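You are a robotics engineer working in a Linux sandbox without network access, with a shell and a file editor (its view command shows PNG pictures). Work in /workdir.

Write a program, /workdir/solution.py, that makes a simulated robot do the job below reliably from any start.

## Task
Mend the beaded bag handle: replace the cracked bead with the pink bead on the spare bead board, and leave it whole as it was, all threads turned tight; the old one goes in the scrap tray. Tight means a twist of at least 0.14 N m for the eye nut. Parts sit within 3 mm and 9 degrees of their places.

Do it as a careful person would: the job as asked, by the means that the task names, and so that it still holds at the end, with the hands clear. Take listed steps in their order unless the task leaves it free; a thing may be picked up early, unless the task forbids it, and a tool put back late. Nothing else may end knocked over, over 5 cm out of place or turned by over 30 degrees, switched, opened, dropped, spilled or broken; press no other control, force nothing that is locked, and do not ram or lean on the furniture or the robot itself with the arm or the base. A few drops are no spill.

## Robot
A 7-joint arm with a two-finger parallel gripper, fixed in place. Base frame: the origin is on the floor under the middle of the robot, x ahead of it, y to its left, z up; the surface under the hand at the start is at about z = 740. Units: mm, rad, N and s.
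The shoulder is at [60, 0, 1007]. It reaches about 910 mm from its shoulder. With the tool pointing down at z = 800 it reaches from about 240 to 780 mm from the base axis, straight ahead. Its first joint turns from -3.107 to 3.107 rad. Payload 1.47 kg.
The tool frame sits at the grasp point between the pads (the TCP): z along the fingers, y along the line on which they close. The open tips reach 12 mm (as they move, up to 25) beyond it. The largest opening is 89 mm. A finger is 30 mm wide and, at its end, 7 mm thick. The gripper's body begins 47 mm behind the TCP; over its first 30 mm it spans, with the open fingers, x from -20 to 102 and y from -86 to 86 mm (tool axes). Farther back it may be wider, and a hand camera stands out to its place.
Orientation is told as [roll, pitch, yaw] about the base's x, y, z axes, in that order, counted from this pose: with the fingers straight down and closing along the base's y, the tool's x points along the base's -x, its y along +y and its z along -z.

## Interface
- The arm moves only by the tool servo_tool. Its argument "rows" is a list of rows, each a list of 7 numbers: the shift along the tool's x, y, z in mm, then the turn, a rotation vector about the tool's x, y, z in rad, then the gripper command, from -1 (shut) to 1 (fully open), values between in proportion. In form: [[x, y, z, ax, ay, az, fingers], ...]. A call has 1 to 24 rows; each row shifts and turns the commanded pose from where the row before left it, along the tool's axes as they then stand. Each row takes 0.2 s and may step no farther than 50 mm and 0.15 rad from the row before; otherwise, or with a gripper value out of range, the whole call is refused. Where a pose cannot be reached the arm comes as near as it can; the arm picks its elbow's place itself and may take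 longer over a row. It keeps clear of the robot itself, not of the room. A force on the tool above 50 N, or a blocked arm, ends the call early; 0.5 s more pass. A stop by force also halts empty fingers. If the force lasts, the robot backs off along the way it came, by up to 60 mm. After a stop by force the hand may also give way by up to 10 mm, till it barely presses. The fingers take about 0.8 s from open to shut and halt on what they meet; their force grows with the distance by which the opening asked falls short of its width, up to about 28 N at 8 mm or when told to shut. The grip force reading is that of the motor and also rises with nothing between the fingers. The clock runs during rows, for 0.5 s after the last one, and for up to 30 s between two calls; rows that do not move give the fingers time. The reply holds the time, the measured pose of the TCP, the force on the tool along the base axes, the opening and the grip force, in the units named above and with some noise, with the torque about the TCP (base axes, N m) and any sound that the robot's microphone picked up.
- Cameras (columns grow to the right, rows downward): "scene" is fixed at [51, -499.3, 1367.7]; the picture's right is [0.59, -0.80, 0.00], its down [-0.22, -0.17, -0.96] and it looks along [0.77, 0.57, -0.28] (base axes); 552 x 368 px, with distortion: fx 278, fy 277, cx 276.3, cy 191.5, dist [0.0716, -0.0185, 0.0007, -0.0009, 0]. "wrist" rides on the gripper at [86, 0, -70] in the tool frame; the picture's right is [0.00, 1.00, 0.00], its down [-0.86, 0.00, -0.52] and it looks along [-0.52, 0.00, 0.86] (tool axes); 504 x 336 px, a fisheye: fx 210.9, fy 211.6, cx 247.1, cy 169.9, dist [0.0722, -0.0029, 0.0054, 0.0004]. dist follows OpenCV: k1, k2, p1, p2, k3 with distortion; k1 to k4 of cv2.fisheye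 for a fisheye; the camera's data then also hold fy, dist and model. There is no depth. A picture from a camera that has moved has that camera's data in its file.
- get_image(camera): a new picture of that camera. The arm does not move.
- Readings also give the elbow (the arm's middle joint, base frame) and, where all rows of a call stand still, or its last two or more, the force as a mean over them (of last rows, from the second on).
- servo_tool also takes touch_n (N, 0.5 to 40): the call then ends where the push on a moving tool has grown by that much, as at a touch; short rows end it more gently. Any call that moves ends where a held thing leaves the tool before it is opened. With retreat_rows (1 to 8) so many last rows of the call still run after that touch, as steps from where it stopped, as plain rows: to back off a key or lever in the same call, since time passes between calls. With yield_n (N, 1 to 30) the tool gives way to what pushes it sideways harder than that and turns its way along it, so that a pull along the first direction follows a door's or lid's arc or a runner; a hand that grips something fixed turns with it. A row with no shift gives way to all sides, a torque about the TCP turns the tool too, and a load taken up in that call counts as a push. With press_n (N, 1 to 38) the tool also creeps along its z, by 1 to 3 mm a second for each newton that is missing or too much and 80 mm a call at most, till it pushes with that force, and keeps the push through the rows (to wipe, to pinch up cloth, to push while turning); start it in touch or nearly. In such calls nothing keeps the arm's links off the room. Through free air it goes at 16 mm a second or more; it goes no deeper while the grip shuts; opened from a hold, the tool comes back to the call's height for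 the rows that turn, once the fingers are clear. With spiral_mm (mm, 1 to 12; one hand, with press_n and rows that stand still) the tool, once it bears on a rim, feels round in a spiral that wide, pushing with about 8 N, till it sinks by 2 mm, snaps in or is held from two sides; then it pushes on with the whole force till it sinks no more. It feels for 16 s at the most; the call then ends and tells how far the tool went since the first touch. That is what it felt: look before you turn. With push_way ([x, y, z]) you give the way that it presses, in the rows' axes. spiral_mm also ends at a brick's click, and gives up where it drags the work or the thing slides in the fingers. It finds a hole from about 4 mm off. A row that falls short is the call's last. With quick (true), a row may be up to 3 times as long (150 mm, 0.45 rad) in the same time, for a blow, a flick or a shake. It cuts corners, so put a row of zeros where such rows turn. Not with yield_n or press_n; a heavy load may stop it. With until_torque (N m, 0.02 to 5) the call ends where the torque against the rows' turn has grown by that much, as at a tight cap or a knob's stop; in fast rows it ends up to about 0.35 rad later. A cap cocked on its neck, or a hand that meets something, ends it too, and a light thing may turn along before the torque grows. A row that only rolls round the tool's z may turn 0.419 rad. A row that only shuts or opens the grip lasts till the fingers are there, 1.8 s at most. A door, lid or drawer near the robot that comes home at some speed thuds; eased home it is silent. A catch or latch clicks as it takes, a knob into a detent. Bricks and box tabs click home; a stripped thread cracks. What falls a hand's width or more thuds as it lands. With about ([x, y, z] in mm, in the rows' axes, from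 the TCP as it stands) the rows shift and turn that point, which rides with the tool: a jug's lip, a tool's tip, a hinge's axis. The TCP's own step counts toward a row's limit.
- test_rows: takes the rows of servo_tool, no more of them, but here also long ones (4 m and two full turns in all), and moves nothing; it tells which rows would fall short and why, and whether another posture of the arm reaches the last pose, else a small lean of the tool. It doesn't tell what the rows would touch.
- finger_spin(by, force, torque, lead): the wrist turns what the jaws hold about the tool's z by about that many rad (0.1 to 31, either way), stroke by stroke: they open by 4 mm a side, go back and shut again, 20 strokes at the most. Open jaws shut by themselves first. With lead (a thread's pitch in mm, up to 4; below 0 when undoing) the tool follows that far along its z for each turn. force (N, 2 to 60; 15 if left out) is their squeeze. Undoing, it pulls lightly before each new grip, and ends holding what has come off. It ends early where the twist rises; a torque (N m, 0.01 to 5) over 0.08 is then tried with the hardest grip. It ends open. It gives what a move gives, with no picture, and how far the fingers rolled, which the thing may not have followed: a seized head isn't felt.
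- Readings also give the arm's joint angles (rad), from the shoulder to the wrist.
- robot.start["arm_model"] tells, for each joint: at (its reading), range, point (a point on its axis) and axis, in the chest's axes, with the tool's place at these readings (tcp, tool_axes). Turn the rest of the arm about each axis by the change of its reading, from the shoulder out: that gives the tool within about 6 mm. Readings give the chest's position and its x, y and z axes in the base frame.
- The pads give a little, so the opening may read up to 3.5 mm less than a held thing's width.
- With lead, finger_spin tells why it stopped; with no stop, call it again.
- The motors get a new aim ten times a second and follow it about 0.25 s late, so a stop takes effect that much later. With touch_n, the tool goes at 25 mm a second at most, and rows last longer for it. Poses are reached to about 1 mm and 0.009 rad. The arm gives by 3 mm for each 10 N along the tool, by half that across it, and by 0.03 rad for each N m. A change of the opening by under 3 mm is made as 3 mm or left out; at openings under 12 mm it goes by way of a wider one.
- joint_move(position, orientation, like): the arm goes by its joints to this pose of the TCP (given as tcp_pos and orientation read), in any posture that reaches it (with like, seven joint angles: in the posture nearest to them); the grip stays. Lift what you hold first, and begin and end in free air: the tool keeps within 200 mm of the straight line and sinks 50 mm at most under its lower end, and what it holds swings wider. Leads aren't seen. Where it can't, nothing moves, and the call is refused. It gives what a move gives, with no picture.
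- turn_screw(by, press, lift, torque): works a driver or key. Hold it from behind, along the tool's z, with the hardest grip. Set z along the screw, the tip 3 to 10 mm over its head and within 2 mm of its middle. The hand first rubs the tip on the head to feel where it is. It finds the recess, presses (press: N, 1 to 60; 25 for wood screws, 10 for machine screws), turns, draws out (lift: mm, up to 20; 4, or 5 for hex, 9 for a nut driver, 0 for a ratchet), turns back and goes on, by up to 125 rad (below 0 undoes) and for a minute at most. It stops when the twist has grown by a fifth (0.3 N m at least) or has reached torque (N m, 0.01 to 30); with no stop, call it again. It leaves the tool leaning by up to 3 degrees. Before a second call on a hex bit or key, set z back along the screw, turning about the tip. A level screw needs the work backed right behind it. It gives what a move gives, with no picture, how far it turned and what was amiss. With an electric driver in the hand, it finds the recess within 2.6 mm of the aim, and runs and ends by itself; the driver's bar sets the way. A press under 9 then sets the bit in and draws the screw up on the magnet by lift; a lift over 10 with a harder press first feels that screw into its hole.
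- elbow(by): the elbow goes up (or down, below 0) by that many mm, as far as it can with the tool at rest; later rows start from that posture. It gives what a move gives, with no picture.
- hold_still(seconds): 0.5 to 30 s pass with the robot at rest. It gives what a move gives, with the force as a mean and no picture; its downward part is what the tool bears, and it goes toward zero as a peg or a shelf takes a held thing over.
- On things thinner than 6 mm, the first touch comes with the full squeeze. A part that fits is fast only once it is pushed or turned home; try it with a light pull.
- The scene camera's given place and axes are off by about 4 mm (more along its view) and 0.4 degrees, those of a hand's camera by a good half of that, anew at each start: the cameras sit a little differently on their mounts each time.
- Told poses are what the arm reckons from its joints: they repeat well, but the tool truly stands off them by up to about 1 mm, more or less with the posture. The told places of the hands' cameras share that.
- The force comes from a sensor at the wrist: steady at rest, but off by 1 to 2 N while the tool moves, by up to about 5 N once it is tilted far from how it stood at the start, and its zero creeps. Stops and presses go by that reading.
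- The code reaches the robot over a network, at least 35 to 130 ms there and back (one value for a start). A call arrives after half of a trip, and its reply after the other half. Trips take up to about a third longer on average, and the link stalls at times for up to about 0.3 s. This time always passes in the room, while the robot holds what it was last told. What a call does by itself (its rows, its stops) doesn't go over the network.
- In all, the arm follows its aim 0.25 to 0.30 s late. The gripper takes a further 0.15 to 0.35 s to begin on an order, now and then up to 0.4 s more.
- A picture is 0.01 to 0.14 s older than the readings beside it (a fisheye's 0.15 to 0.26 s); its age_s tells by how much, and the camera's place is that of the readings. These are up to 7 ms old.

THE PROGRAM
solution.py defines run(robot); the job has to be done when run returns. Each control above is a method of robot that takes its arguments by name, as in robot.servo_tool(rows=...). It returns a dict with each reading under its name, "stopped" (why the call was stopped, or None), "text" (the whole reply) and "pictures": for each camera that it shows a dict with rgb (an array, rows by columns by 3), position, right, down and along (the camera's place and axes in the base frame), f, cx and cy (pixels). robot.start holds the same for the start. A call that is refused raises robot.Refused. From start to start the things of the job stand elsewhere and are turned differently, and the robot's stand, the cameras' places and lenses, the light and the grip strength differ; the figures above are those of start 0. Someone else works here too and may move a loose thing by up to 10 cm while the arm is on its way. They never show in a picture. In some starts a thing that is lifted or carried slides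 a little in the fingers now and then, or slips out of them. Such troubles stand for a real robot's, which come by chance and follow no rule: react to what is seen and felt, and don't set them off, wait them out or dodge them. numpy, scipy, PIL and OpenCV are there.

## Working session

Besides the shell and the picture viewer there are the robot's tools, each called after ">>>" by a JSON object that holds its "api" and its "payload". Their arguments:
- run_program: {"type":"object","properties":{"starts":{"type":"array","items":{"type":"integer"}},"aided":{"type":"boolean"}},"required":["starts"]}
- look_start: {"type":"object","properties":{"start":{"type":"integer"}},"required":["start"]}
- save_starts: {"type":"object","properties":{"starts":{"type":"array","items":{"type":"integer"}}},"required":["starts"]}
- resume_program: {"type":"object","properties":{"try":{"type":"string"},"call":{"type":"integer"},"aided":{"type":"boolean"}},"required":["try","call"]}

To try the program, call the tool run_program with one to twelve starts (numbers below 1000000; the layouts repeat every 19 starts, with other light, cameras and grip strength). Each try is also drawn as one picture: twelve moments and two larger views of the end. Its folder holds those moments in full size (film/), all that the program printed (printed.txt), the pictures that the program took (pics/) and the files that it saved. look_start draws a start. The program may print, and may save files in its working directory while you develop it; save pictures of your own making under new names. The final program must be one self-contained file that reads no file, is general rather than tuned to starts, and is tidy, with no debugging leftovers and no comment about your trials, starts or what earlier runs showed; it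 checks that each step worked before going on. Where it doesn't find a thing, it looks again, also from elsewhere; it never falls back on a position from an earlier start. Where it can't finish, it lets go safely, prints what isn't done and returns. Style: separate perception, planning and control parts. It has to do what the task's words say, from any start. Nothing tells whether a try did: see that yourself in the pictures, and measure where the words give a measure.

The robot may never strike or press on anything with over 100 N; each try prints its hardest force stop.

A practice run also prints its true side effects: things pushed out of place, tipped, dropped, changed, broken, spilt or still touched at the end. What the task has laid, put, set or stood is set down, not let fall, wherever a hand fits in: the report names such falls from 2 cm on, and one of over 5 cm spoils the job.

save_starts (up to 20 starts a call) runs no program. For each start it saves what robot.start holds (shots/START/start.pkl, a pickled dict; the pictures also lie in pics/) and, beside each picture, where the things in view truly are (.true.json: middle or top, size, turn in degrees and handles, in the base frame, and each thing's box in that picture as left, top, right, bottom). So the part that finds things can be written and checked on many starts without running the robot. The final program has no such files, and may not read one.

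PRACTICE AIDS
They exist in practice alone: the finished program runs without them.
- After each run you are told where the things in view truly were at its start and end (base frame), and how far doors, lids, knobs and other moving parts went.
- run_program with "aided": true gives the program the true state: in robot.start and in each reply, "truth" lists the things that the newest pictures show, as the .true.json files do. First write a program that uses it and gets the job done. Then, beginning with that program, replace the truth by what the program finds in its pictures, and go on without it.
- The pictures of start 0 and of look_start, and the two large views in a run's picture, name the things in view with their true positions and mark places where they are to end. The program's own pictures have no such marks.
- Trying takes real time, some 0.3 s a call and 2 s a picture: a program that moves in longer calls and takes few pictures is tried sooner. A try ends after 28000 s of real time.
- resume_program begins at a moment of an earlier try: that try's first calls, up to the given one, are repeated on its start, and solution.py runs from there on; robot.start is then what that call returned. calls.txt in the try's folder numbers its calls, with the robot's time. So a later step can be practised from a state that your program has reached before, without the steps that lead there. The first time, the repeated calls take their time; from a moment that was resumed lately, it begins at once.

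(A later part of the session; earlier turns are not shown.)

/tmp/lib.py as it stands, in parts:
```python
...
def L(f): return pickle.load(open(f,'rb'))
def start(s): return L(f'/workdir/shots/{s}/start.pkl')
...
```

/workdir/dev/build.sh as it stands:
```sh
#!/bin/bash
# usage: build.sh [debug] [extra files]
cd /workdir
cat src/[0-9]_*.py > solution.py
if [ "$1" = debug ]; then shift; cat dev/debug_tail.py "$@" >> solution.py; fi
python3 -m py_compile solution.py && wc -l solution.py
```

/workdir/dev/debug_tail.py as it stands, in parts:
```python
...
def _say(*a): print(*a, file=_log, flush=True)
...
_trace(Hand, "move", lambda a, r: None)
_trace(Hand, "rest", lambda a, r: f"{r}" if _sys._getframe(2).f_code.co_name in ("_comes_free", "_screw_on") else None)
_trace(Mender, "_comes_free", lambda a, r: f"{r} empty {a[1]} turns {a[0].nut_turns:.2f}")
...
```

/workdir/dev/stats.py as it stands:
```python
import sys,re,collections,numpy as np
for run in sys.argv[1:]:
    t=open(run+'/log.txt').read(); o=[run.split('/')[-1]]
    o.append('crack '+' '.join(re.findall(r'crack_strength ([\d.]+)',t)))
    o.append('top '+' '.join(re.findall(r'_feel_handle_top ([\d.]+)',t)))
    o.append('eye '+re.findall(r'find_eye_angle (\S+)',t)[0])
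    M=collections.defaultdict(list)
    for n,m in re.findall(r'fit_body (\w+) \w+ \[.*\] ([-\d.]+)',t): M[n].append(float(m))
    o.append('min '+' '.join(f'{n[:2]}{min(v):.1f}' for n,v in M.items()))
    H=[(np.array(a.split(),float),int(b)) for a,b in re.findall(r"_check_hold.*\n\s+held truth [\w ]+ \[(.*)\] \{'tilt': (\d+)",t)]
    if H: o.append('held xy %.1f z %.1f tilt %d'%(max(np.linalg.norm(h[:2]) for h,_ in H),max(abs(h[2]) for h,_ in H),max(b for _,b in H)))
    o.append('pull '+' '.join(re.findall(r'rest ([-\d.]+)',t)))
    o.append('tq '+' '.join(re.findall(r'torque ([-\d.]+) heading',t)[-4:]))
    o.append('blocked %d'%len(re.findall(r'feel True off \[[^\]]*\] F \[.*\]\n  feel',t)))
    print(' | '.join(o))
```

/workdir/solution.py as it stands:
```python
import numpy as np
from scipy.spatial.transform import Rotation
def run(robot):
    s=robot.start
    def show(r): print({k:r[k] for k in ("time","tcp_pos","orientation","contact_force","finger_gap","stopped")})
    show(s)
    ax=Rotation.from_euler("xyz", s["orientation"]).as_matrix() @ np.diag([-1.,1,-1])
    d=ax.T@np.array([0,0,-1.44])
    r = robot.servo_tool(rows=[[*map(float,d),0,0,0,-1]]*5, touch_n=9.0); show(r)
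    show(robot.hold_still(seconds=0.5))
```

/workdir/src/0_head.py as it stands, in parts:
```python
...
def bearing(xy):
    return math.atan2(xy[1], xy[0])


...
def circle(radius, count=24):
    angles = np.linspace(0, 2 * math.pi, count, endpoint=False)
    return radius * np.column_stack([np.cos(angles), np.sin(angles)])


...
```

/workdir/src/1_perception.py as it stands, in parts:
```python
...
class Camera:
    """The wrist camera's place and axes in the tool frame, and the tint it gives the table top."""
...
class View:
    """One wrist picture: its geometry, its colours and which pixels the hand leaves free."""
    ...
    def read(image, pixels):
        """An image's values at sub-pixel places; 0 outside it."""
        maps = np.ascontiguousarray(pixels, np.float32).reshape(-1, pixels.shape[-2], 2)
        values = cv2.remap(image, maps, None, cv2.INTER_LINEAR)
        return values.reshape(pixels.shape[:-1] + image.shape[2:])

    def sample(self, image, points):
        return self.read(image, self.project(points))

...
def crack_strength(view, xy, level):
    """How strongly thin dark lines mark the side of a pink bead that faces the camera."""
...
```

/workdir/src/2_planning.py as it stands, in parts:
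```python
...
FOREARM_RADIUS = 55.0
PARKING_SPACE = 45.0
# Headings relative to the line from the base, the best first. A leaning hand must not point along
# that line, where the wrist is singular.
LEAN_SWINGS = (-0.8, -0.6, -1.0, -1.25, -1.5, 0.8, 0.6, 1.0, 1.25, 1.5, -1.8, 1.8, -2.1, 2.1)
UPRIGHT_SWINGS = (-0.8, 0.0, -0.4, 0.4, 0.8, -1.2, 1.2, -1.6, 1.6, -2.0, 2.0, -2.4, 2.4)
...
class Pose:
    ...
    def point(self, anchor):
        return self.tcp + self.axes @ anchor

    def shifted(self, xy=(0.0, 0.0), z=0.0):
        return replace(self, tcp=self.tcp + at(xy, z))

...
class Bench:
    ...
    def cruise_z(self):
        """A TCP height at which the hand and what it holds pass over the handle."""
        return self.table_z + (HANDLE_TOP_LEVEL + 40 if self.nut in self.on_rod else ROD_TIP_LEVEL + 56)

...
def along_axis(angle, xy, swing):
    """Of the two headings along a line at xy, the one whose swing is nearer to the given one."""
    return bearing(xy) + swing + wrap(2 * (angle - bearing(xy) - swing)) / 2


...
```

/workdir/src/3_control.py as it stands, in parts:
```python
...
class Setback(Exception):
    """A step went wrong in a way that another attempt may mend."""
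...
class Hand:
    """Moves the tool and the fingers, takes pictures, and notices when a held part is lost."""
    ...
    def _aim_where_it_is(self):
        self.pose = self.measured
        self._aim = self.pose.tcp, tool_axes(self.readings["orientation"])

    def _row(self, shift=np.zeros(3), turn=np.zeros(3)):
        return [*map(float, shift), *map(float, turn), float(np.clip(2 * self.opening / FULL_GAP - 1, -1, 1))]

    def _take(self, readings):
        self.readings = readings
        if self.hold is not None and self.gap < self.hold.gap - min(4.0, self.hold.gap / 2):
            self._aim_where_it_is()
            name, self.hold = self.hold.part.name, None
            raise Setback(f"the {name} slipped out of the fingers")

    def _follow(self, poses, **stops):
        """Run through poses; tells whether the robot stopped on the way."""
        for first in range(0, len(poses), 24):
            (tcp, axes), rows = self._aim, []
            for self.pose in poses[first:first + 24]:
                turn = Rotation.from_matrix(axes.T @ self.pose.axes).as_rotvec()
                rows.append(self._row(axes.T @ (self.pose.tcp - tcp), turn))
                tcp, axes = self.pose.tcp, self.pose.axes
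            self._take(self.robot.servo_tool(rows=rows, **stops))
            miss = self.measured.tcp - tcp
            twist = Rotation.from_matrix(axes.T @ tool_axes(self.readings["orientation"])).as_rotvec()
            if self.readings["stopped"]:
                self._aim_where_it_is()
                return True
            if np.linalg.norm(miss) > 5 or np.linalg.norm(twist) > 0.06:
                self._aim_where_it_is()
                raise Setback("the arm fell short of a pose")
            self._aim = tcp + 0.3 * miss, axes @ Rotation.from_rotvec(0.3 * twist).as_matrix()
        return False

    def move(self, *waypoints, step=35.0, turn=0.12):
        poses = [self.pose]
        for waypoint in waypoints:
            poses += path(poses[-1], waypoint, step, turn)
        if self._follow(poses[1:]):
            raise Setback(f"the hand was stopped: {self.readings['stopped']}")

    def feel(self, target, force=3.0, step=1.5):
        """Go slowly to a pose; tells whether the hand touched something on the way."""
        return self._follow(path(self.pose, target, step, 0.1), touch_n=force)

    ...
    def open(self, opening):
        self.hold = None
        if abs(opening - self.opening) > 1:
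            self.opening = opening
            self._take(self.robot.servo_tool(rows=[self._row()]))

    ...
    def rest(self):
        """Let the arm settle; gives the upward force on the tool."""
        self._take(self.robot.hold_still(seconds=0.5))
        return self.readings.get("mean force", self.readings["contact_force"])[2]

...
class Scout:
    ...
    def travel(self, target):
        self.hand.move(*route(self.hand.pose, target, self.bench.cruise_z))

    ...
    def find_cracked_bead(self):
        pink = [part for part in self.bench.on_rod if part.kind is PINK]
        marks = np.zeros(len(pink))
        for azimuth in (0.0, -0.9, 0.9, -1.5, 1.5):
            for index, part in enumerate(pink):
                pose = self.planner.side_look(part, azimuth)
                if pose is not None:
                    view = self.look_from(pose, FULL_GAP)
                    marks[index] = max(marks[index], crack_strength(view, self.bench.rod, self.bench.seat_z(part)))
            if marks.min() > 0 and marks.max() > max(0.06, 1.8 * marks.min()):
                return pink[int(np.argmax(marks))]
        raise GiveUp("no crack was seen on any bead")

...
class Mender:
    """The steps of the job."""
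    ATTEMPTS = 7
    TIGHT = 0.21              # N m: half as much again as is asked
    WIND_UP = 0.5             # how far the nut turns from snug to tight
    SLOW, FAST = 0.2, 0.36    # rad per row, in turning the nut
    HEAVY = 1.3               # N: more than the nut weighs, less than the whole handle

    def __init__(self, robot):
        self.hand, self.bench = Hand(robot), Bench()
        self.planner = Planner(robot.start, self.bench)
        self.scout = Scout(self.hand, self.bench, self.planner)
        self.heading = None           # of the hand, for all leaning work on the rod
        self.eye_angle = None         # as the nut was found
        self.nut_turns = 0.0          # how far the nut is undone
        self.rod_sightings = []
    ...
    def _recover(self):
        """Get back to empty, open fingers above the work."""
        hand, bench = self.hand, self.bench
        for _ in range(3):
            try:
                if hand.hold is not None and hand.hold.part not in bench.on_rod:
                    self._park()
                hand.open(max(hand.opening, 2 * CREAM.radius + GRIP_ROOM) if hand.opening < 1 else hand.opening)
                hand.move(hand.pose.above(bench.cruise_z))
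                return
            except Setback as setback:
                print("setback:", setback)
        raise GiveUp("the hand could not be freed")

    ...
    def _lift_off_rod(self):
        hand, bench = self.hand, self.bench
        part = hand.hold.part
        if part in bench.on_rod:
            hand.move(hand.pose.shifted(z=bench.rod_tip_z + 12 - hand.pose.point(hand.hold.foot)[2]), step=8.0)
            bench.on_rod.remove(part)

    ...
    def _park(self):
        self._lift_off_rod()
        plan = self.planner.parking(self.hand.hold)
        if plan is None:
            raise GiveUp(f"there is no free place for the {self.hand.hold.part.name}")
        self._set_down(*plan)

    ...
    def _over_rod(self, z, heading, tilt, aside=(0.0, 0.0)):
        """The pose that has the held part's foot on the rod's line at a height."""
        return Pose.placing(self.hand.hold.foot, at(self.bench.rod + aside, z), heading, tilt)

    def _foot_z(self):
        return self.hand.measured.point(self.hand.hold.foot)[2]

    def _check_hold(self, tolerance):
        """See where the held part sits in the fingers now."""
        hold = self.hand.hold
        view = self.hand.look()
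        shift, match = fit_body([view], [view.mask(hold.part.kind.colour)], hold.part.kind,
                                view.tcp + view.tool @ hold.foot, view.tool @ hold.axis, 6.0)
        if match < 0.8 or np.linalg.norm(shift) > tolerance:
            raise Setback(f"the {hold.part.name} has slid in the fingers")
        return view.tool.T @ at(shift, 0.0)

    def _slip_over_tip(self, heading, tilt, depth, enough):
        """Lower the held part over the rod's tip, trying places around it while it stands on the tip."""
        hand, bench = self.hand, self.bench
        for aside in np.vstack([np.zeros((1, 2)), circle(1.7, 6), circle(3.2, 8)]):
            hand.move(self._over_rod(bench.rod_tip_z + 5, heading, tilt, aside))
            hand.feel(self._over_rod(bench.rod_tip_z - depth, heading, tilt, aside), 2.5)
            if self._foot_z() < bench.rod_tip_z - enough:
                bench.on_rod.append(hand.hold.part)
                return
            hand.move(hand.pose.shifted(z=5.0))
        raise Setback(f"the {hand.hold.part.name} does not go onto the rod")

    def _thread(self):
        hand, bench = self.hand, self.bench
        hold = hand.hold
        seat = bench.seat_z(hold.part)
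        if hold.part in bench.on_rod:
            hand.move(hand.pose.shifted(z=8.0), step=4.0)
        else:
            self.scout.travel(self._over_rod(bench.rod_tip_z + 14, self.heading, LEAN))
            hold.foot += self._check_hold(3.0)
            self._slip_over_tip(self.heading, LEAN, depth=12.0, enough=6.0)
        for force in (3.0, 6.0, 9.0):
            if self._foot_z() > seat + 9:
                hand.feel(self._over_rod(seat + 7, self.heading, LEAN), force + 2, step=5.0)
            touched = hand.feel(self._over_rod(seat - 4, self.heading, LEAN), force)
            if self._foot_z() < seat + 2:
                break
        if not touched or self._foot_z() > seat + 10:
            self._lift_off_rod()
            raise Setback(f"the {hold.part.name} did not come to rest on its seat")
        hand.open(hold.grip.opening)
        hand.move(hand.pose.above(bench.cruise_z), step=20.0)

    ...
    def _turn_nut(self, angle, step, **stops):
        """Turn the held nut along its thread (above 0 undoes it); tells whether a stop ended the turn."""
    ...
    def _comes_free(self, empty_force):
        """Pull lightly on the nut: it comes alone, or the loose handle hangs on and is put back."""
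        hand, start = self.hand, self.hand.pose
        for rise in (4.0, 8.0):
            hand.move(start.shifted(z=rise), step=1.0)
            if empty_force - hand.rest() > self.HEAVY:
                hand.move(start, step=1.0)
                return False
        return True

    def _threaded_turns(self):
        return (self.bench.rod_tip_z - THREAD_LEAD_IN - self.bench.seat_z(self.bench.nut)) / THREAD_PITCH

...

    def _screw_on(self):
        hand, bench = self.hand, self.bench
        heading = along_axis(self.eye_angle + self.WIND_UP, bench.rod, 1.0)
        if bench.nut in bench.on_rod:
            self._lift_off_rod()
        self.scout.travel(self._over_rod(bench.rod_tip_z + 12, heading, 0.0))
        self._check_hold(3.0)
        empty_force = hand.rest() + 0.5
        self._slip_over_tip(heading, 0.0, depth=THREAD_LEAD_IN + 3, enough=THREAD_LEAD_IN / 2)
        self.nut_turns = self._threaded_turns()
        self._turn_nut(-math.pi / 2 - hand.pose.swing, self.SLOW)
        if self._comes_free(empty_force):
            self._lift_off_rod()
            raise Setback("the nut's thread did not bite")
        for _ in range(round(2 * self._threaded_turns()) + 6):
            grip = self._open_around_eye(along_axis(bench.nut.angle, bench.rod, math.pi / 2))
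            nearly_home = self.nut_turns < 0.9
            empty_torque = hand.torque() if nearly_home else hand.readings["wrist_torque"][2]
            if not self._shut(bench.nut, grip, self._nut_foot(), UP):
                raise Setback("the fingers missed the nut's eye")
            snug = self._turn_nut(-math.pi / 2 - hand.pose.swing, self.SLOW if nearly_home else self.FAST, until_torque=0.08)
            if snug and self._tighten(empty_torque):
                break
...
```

View /tmp/cr.png

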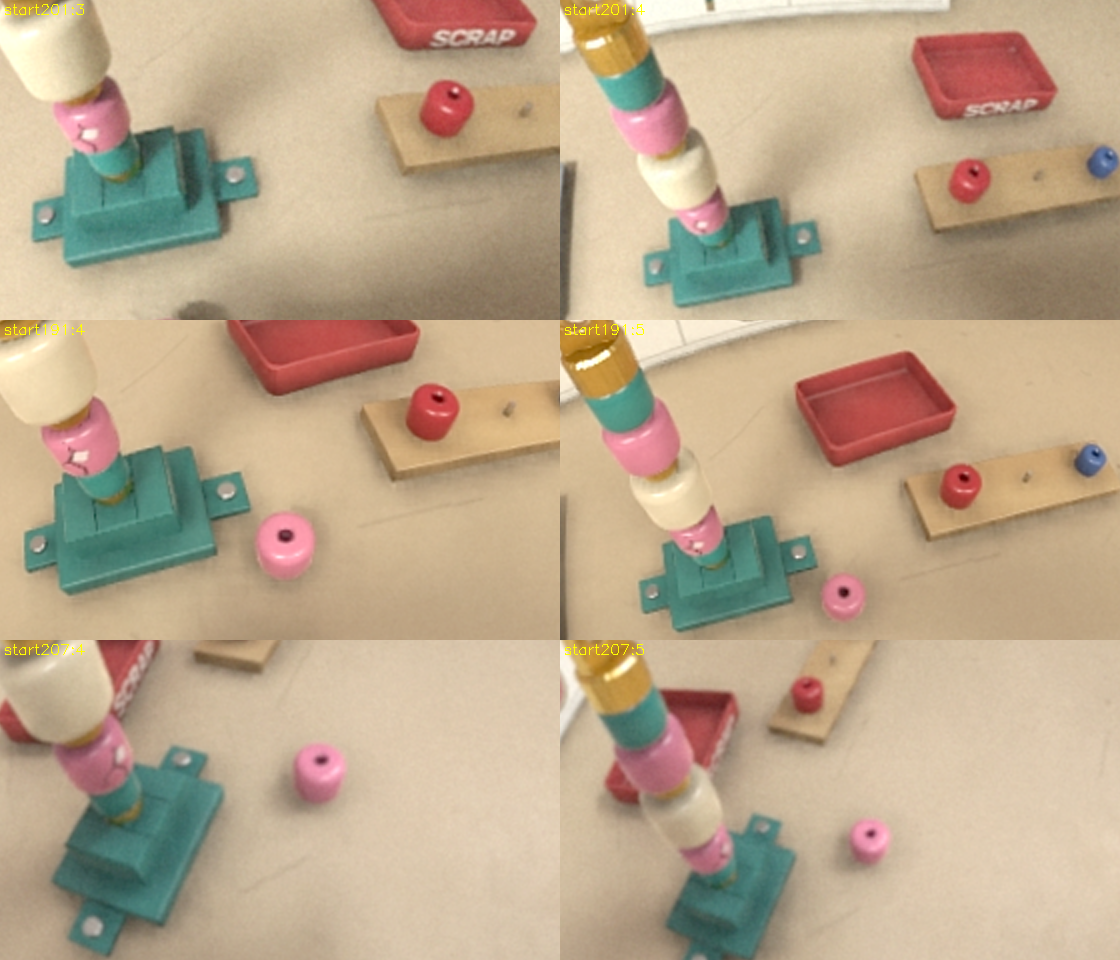

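```bash
cd /workdir; cat /tmp/lib.py; cat > /tmp/crk.py <<'E'
exec(open('/tmp/lib.py').read())
import glob,re
rows=[];out=[]
for run in sorted(glob.glob('/workdir/runs/01[456]_*')):
    t=open(run+'/log.txt').read()
    ids=re.findall(r'LOOK (\d+) find_cracked',t)[:2]
    top=float(re.findall(r'_feel_handle_top ([\d.]+)',t)[0]); tz=top-213
    ims=[];sc=[]
    for i,lev in zip(ids,(59,133)):
        d=L(f'{run}/snap_{int(i):03d}.pkl'); v=View(Camera(*d['camera']),d['pic'],d)
        if lev==59:
            m=re.search(r'fit_body eye nut.*\n  find_eye',t); 
        rod=np.array([x for x in d['truth'] if x['name'] in('cream bead','cracked bead')][0]['centre'][:2])
        arcs, rises = np.meshgrid(np.arange(-13, 13.1, 0.5), np.arange(4, 17.1, 0.5))
        angles = bearing(v.eye[:2] - rod) + arcs / PINK.radius
        points = np.dstack([rod[0] + PINK.radius * np.cos(angles), rod[1] + PINK.radius * np.sin(angles), tz+lev + rises])
        ims.append(v.sample(v.picture['rgb'],points)[::-1]); sc.append(crack_strength(v,rod,tz+lev))
    rows.append(np.hstack(ims)); out.append((run[-3:],np.round(sc,3).tolist()))
print(out)
while len(rows)%3: rows.append(rows[0]*0)
im=np.vstack([np.hstack([np.pad(r,((2,2),(3,3),(0,0))) for r in rows[i:i+3]]) for i in range(0,len(rows),3)])
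cv2.imwrite('/tmp/cr.png',cv2.resize(im[...,::-1],None,fx=3,fy=3,interpolation=cv2.INTER_NEAREST))
E
python3 /tmp/crk.py
```

```text
import pickle,time,glob,json
exec(''.join(open(f).read() for f in sorted(glob.glob('/workdir/src/[0-9]_*.py'))))
np.set_printoptions(precision=1,suppress=True,linewidth=220)
def L(f): return pickle.load(open(f,'rb'))
def start(s): return L(f'/workdir/shots/{s}/start.pkl')
def cam0(s):
    d=start(s); return Camera.as_told(d['pictures']['wrist'],d)
[('rt0', [0.168, 0.041]), ('102', [0.149, 0.054]), ('105', [0.161, 0.037]), ('107', [0.146, 0.033]), ('108', [0.156, 0.058]), ('109', [0.208, 0.054]), ('111', [0.174, 0.035]), ('t97', [0.183, 0.039]), ('t99', [0.176, 0.064]), ('191', [0.23, 0.097]), ('193', [0.138, 0.045]), ('195', [0.174, 0.021]), ('196', [0.176, 0.039]), ('198', [0.166, 0.04]), ('199', [0.124, 0.034]), ('201', [0.151, 0.07]), ('204', [0.174, 0.041]), ('205', [0.2, 0.029]), ('206', [0.158, 0.037]), ('207', [0.105, 0.029]), ('208', [0.223, 0.072])]
```

View /tmp/cr.png

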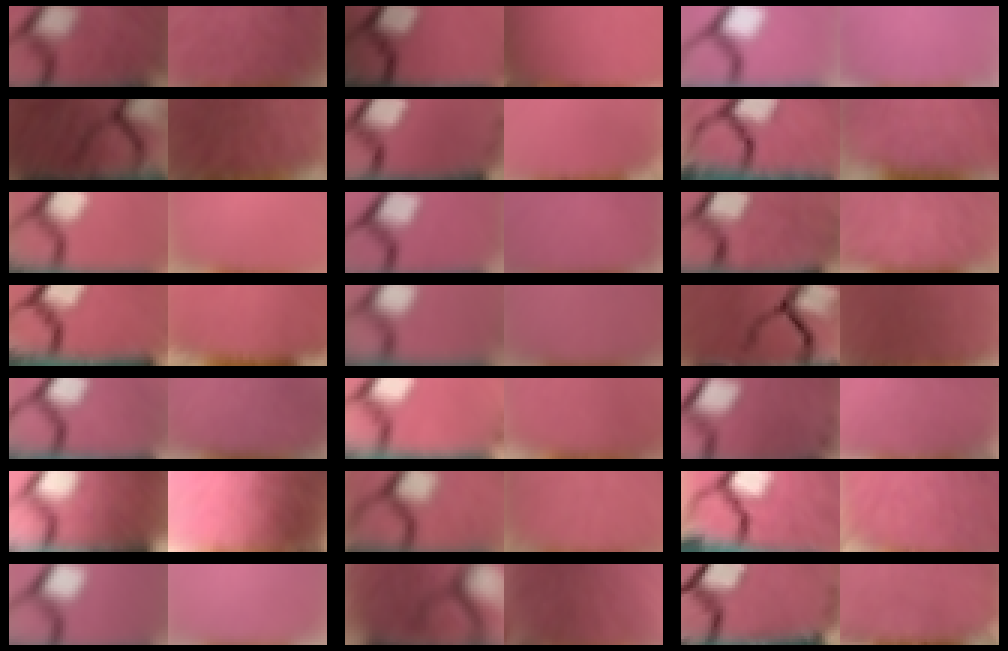

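```bash
cd /workdir; cat > /tmp/crk2.py <<'E'
exec(open('/tmp/lib.py').read())
import glob,re
D=[]
for run in sorted(glob.glob('/workdir/runs/01[456]_*')):
    t=open(run+'/log.txt').read()
    ids=re.findall(r'LOOK (\d+) find_cracked',t)[:2]
    tz=float(re.findall(r'_feel_handle_top ([\d.]+)',t)[0])-213
    e=[]
    for i,lev in zip(ids,(59,133)):
        d=L(f'{run}/snap_{int(i):03d}.pkl'); v=View(Camera(*d['camera']),d['pic'],d)
        rod=np.array([x for x in d['truth'] if x['name'] in('cream bead','cracked bead')][0]['centre'][:2])
        e.append((v,rod,tz+lev))
    D.append(e)
def cs(view, xy, level, lo, hi, w, pct):
    arcs, rises = np.meshgrid(np.arange(-w, w+.1, 0.5), np.arange(lo, hi+.1, 0.5))
    angles = bearing(view.eye[:2] - xy) + arcs / PINK.radius
    points = np.dstack([xy[0] + PINK.radius * np.cos(angles), xy[1] + PINK.radius * np.sin(angles), level + rises])
    side = view.sample(view.light, points)
    side = np.minimum(side, cv2.morphologyEx(side, cv2.MORPH_OPEN, np.ones((7, 7))) + 0.05)
    lines = cv2.morphologyEx(side, cv2.MORPH_BLACKHAT, np.ones((9, 9)), borderType=cv2.BORDER_REPLICATE)
    return float(np.percentile(lines, pct))
rng=np.random.default_rng(0)
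for lo,hi,w,pct in [(4,17,13,95),(6,18,13,95),(7,18,13,95),(7,19,13,95),(8,19,13,95),(7,18,12,95),(7,18,13,97),(8,18,13,97),(8,20,13,97)]:
    S=np.array([[cs(v,rod+dx,z+dz,lo,hi,w,pct) for v,rod,z in e] for e in D for dx,dz in [(rng.normal(0,0.8,2),rng.normal(0,.5)) for _ in range(6)]])
    print(lo,hi,w,pct,'cracked min %.3f intact max %.3f ratio min %.2f p5 %.2f'%(S[:,0].min(),S[:,1].max(),(S[:,0]/S[:,1]).min(),np.percentile(S[:,0]/S[:,1],5)))
E
python3 /tmp/crk2.py
```

```text
4 17 13 95 cracked min 0.106 intact max 0.112 ratio min 1.62 p5 1.96
6 18 13 95 cracked min 0.093 intact max 0.089 ratio min 1.44 p5 3.11
7 18 13 95 cracked min 0.096 intact max 0.068 ratio min 2.11 p5 3.17
7 19 13 95 cracked min 0.101 intact max 0.075 ratio min 1.74 p5 3.83
8 19 13 95 cracked min 0.104 intact max 0.082 ratio min 1.57 p5 3.35
7 18 12 95 cracked min 0.101 intact max 0.089 ratio min 1.30 p5 3.02
7 18 13 97 cracked min 0.113 intact max 0.122 ratio min 1.76 p5 2.77
8 18 13 97 cracked min 0.118 intact max 0.107 ratio min 1.68 p5 2.98
8 20 13 97 cracked min 0.111 intact max 0.092 ratio min 1.55 p5 3.16
```

```bash
cd /workdir; python3 - <<'E'
def sub(p, pairs):
    s=open(p).read()
    for a,b in pairs:
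        assert s.count(a)==1,(p,a,s.count(a))
        s=s.replace(a,b)
    open(p,'w').write(s)

sub('src/1_perception.py',[("np.arange(4, 17.1, 0.5))","np.arange(7, 18.1, 0.5))")])
sub('src/2_planning.py',[("ROD_TIP_LEVEL + 56)","ROD_TIP_LEVEL + 62)"),
("PARKING_SPACE = 45.0\n","""PARKING_SPACE = 45.0
TIP_CLEARANCE = 15.0          # between a held part and the rod's tip, with room for the part to have slid
TIP_SEARCH = np.vstack([np.zeros((1, 2)), circle(1.7, 6), circle(3.2, 8)])   # where to try for the tip
""")])
sub('src/3_control.py',[
('''        """Run through poses; tells whether the robot stopped on the way."""''',
 '''        """Run through poses; tells whether a stop or a touch held the hand back."""'''),
('''            if np.linalg.norm(miss) > 5 or np.linalg.norm(twist) > 0.06:
                self._aim_where_it_is()
''','''            if np.linalg.norm(miss) > 5 or np.linalg.norm(twist) > 0.06:
                if "touch_n" in stops:
                    self.pose, self._aim = self.measured, (tcp, axes)
                    return True
                self._aim_where_it_is()
'''),
('''        for azimuth in (0.0, -0.9, 0.9, -1.5, 1.5):
''','''        for azimuth, clear_lead in ((0.0, 2.0), (-0.9, 1.8), (0.9, 1.6), (-1.5, 1.4), (1.5, 1.3)):
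'''),
("max(0.06, 1.8 * marks.min())","max(0.06, clear_lead * marks.min())"),
("    HEAVY = 1.3               # N: more than the nut weighs, less than the whole handle\n",
 "    NUT_WEIGHT = 0.5\n    HEAVY = 1.25              # more than the nut weighs, less than the whole handle\n"),
('''                if hand.hold is not None and hand.hold.part not in bench.on_rod:
                    self._park()
''','''                if hand.hold is not None and not (hand.hold.part is bench.nut and bench.nut in bench.on_rod):
                    self._park()
'''),
('''            hand.move(hand.pose.shifted(z=bench.rod_tip_z + 12 - hand.pose.point(hand.hold.foot)[2]), step=8.0)
''','''            hand.move(hand.pose.shifted(z=bench.rod_tip_z + TIP_CLEARANCE - self._foot_z()), step=8.0)
'''),
('''    def _check_hold(self, tolerance):
        """See where the held part sits in the fingers now."""
''','''    def _check_hold(self):
        """How far the held part sits from where it was gripped (tool frame); it must not be far."""
'''),
("np.linalg.norm(shift) > tolerance:","np.linalg.norm(shift) > 3:"),
('''    def _slip_over_tip(self, heading, tilt, depth, enough):
        """Lower the held part over the rod's tip, trying places around it while it stands on the tip."""
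        hand, bench = self.hand, self.bench
        for aside in np.vstack([np.zeros((1, 2)), circle(1.7, 6), circle(3.2, 8)]):
            hand.move(self._over_rod(bench.rod_tip_z + 5, heading, tilt, aside))
            hand.feel(self._over_rod(bench.rod_tip_z - depth, heading, tilt, aside), 2.5)
            if self._foot_z() < bench.rod_tip_z - enough:
                bench.on_rod.append(hand.hold.part)
                return
            hand.move(hand.pose.shifted(z=5.0))
''','''    def _slip_over_tip(self):
        """Lower the held bead over the rod's tip, trying places around it while it stands on the tip."""
        hand, bench = self.hand, self.bench
        for aside in TIP_SEARCH:
            hand.move(self._over_rod(bench.rod_tip_z + TIP_CLEARANCE, self.heading, LEAN, aside))
            hand.feel(self._over_rod(bench.rod_tip_z - 12, self.heading, LEAN, aside), 2.5)
            if self._foot_z() < bench.rod_tip_z - 6:
                bench.on_rod.append(hand.hold.part)
                return
            hand.move(hand.pose.shifted(z=8.0))
'''),
('''            self.scout.travel(self._over_rod(bench.rod_tip_z + 14, self.heading, LEAN))
            hold.foot += self._check_hold(3.0)
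            self._slip_over_tip(self.heading, LEAN, depth=12.0, enough=6.0)
        for force in (3.0, 6.0, 9.0):
''','''            self.scout.travel(self._over_rod(bench.rod_tip_z + TIP_CLEARANCE, self.heading, LEAN))
            hold.foot += self._check_hold()
            self._slip_over_tip()
        for force in (3.0, 4.5, 6.0):
'''),
('''            self._lift_off_rod()
            raise Setback(f"the {hold.part.name} did not come to rest on its seat")
''','''            raise Setback(f"the {hold.part.name} did not come to rest on its seat")
'''),
("        for rise in (4.0, 8.0):\n","        for rise in (4.0, 8.0, 12.0):\n"),
('''    def _screw_on(self):
        hand, bench = self.hand, self.bench
        heading = along_axis(self.eye_angle + self.WIND_UP, bench.rod, 1.0)
        if bench.nut in bench.on_rod:
            self._lift_off_rod()
        self.scout.travel(self._over_rod(bench.rod_tip_z + 12, heading, 0.0))
        self._check_hold(3.0)
        empty_force = hand.rest() + 0.5
        self._slip_over_tip(heading, 0.0, depth=THREAD_LEAD_IN + 3, enough=THREAD_LEAD_IN / 2)
        self.nut_turns = self._threaded_turns()
        self._turn_nut(-math.pi / 2 - hand.pose.swing, self.SLOW)
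        if self._comes_free(empty_force):
            self._lift_off_rod()
            raise Setback("the nut's thread did not bite")
''','''    def _start_thread(self):
        """Set the held nut on the rod's tip and turn it, trying places around, until its thread bites."""
        hand, bench = self.hand, self.bench
        heading = along_axis(self.eye_angle + self.WIND_UP, bench.rod, 1.0)
        for aside in TIP_SEARCH[:7]:
            self._lift_off_rod()
            self.scout.travel(self._over_rod(bench.rod_tip_z + TIP_CLEARANCE, heading, 0.0, aside))
            self._check_hold()
            empty_force = hand.rest() + self.NUT_WEIGHT
            bench.on_rod.append(bench.nut)
            bench.nut.angle, self.nut_turns = heading, self._threaded_turns()
            hand.feel(self._over_rod(bench.rod_tip_z - THREAD_LEAD_IN - 3, heading, 0.0, aside), 2.5)
            self._turn_nut(-math.pi / 2 - hand.pose.swing, self.SLOW)
            if not self._comes_free(empty_force):
                return
        self._lift_off_rod()
        raise Setback("the nut's thread does not bite")

    def _screw_on(self):
        hand, bench = self.hand, self.bench
        self._start_thread()
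'''),
])
s=open('dev/debug_tail.py').read()
s=s.replace('("_comes_free", "_screw_on")','("_comes_free", "_start_thread")')
open('dev/debug_tail.py','w').write(s)
E
cat > dev/exp_drops.py <<'E'

# ---- development only: let held parts fall now and then, to practise finding them again ----
_rng = [None]; _dropped = [0]
_follow0 = Hand._follow
def _follow_dropping(self, poses, **stops):
    if _rng[0] is None: _rng[0] = np.random.default_rng(int(abs(self.robot.start["tcp_pos"][0] * 1000 + self.robot.start["pictures"]["wrist"]["rgb"].sum())))
    rng = _rng[0]
    caller = _sys._getframe(2).f_code.co_name
    if self.hold is not None and not stops and len(poses) >= 7 and caller in ("travel", "_lift_off_rod") and rng.random() < (0.3 if caller == "travel" else 0.06) and _dropped[0] < 7:
        _dropped[0] += 1
        k = int(rng.integers(0, min(len(poses), 24) - 3)); row0 = self._row; n = [0]; wide = self.hold.gap + 8
        def row(*a):
            r = row0(*a)
            if k <= n[0] < k + 3: r[6] = 2 * wide / FULL_GAP - 1
            n[0] += 1
            return r
        self._row = row
        name = self.hold.part.name
        _say(f"  DROP {name} near {poses[min(k + 2, len(poses) - 1)].tcp} t={self.readings['time']}")
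        try:
            r = _follow0(self, poses, **stops)
        except Setback:
            del self._row
            self.robot.servo_tool(rows=[self._row()] * 3)
            raise
        del self._row
        self._take(self.robot.servo_tool(rows=[self._row()] * 4))
        return r
    return _follow0(self, poses, **stops)
Hand._follow = _follow_dropping
E
dev/build.sh debug
```

```text
1726 solution.py
```

>>> {"api": "run_program", "payload": {"starts": [196,204,215,223], "aided": true}}

```text
start 196: the program ran to its end; ended at 768 s after 413 calls; force stops 0; side effects: none; picture: runs/019_start196/film.png
truly, at the start (base frame, mm): teal bead middle [650.0, 200.0, 789.0], turned -90.0 degrees; pink bead middle [756.0, 108.0, 752.0], turned -136.0 degrees; cream bead middle [650.0, 200.0, 848.0], turned -90.0 degrees; pink bead middle [650.0, 200.0, 885.0], turned -90.0 degrees; teal bead middle [650.0, 200.0, 907.0], turned -90.0 degrees; eye nut middle [650.0, 200.0, 935.0], turned -90.0 degrees; cracked bead middle [650.0, 200.0, 811.0], turned -90.0 degrees; scrap tray top [770.0, -30.0, 744.0], turned -90.0 degrees
truly, at the end (base frame, mm): teal bead middle [650.0, 200.0, 789.0], turned -90.0 degrees; pink bead middle [650.0, 200.0, 811.0], turned 141.0 degrees; cream bead middle [650.0, 201.0, 848.0], turned -90.0 degrees; spacer bead middle [650.0, 201.0, 868.0], turned -101.0 degrees; pink bead middle [650.0, 201.0, 885.0], turned -90.0 degrees; teal bead middle [650.0, 201.0, 907.0], turned -101.0 degrees; eye nut middle [650.0, 200.0, 935.0], turned -90.0 degrees; cracked bead middle [771.0, -28.0, 756.0], turned -108.0 degrees; scrap tray top [770.0, -30.0, 744.0], turned -90.0 degrees; red bead middle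 [660.0, 30.0, 764.0], turned -90.0 degrees; spare bead board middle [660.0, -30.0, 751.0], turned -90.0 degrees
the eye nut is tight at 0.23 N m
the handle is mended

start 204: the program ran to its end; ended at 825 s after 441 calls; force stops 0; side effects: none; picture: runs/019_start204/film.png
truly, at the start (base frame, mm): teal bead middle [566.0, -424.0, 789.0], turned -135.0 degrees; pink bead middle [403.0, -504.0, 752.0], turned 151.0 degrees; cream bead middle [566.0, -424.0, 848.0], turned -135.0 degrees; pink bead middle [566.0, -424.0, 885.0], turned -135.0 degrees; teal bead middle [566.0, -424.0, 907.0], turned -135.0 degrees; eye nut middle [566.0, -424.0, 935.0], turned -135.0 degrees; cracked bead middle [566.0, -424.0, 811.0], turned -135.0 degrees; scrap tray top [508.0, -637.0, 744.0], turned 61.0 degrees
truly, at the end (base frame, mm): teal bead middle [566.0, -424.0, 789.0], turned -135.0 degrees; pink bead middle [566.0, -425.0, 811.0], turned 65.0 degrees; cream bead middle [566.0, -424.0, 848.0], turned -134.0 degrees; spacer bead middle [566.0, -424.0, 868.0], turned -135.0 degrees; pink bead middle [566.0, -424.0, 885.0], turned -136.0 degrees; teal bead middle [566.0, -424.0, 907.0], turned -147.0 degrees; eye nut middle [566.0, -424.0, 935.0], turned -140.0 degrees; cracked bead middle [508.0, -639.0, 756.0], turned -68.0 degrees; scrap tray top [508.0, -637.0, 744.0], turned 61.0 degrees; red bead middle [452.0, -552.0, 764.0], turned -135.0 degrees
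setback: the spacer bead slipped out of the fingers
the eye nut is tight at 0.22 N m
the handle is mended

start 215: the program ran to its end; ended at 730 s after 413 calls; force stops 0; side effects: none; picture: runs/019_start215/film.png
truly, at the start (base frame, mm): teal bead middle [650.0, 200.0, 789.0], turned -90.0 degrees; pink bead middle [756.0, 108.0, 752.0], turned -136.0 degrees; cream bead middle [650.0, 200.0, 848.0], turned -90.0 degrees; pink bead middle [650.0, 200.0, 885.0], turned -90.0 degrees; teal bead middle [650.0, 200.0, 907.0], turned -90.0 degrees; eye nut middle [650.0, 200.0, 935.0], turned -90.0 degrees; cracked bead middle [650.0, 200.0, 811.0], turned -90.0 degrees; scrap tray top [770.0, -30.0, 744.0], turned -90.0 degrees; red bead middle [660.0, 30.0, 764.0], turned -90.0 degrees; spare bead board middle [660.0, -30.0, 751.0], turned -90.0 degrees; blue bead middle [660.0, -90.0, 762.0], turned -90.0 degrees
truly, at the end (base frame, mm): teal bead middle [650.0, 200.0, 789.0], turned -91.0 degrees; pink bead middle [650.0, 200.0, 811.0], turned 141.0 degrees; cream bead middle [650.0, 199.0, 848.0], turned -91.0 degrees; pink bead middle [650.0, 200.0, 885.0], turned -91.0 degrees; teal bead middle [650.0, 200.0, 907.0], turned -102.0 degrees; eye nut middle [650.0, 200.0, 935.0], turned -92.0 degrees; cracked bead middle [772.0, -29.0, 756.0], turned -109.0 degrees; scrap tray top [770.0, -30.0, 744.0], turned -90.0 degrees; red bead middle [660.0, 30.0, 764.0], turned -90.0 degrees; spare bead board middle [660.0, -30.0, 751.0], turned -90.0 degrees
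the eye nut is tight at 0.22 N m
the handle is mended

start 223: the program ran to its end; ended at 732 s after 413 calls; force stops 0; side effects: none; picture: runs/019_start223/film.png
truly, at the start (base frame, mm): teal bead middle [566.0, -424.0, 789.0], turned -135.0 degrees; pink bead middle [403.0, -503.0, 752.0], turned 151.0 degrees; cream bead middle [566.0, -424.0, 848.0], turned -135.0 degrees; pink bead middle [566.0, -424.0, 885.0], turned -135.0 degrees; teal bead middle [566.0, -424.0, 907.0], turned -135.0 degrees; eye nut middle [566.0, -424.0, 935.0], turned -135.0 degrees; cracked bead middle [566.0, -424.0, 811.0], turned -135.0 degrees; scrap tray top [508.0, -636.0, 744.0], turned 62.0 degrees; red bead middle [453.0, -552.0, 764.0], turned -135.0 degrees
truly, at the end (base frame, mm): teal bead middle [566.0, -424.0, 789.0], turned -136.0 degrees; pink bead middle [566.0, -424.0, 811.0], turned 165.0 degrees; cream bead middle [566.0, -424.0, 848.0], turned -148.0 degrees; spacer bead middle [565.0, -424.0, 868.0], turned -135.0 degrees; pink bead middle [566.0, -424.0, 885.0], turned -136.0 degrees; teal bead middle [566.0, -424.0, 907.0], turned -148.0 degrees; eye nut middle [566.0, -424.0, 935.0], turned -137.0 degrees; cracked bead middle [508.0, -637.0, 756.0], turned -58.0 degrees; scrap tray top [508.0, -636.0, 744.0], turned 61.0 degrees; red bead middle [453.0, -552.0, 764.0], turned -135.0 degrees
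the eye nut is tight at 0.21 N m
the handle is mended
```

```bash
cd /workdir; python3 dev/stats.py runs/019_*; grep -h "held truth eye" runs/019_start196/log.txt; dev/build.sh debug dev/exp_drops.py
```

```text
019_start196 | crack 0.190 0.020 | top 952.56 952.47 | eye 91 | min ey1.5 pi2.3 sp2.7 cr1.2 te2.2 | held xy 2.0 z 0.8 tilt 1 | pull -2.03 -0.57 -0.62 -0.58 -0.76 -2.74 | tq 0.08 0.13 0.19 0.22 | blocked 0
019_start204 | crack 0.146 0.017 | top 952.96 952.96 | eye 44 | min ey1.4 pi2.2 sp2.5 cr1.4 te2.2 | held xy 1.2 z 0.7 tilt 176 | pull -2.17 -0.38 -0.4 -0.55 -0.23 -2.1 | tq 0.13 0.17 0.21 0.23 | blocked 0
019_start215 | crack 0.168 0.022 | top 952.76 952.76 | eye 90 | min ey1.5 pi2.3 sp2.7 cr1.2 te2.2 | held xy 0.8 z 0.8 tilt 0 | pull -2.39 -0.7 -0.74 -0.61 -0.65 -2.59 | tq 0.1 0.15 0.19 0.23 | blocked 0
019_start223 | crack 0.178 0.022 | top 952.26 952.17 | eye 46 | min ey1.4 pi2.3 sp2.7 cr1.3 te2.2 | held xy 1.4 z 1.5 tilt 0 | pull -2.6 -0.53 -0.7 -0.58 -0.23 -2.21 | tq 0.09 0.13 0.19 0.2 | blocked 0
   held truth eye nut [-0.2 -0.3  0.4] {'tilt': 0, 'yaw': -60.0}
1756 solution.py
```

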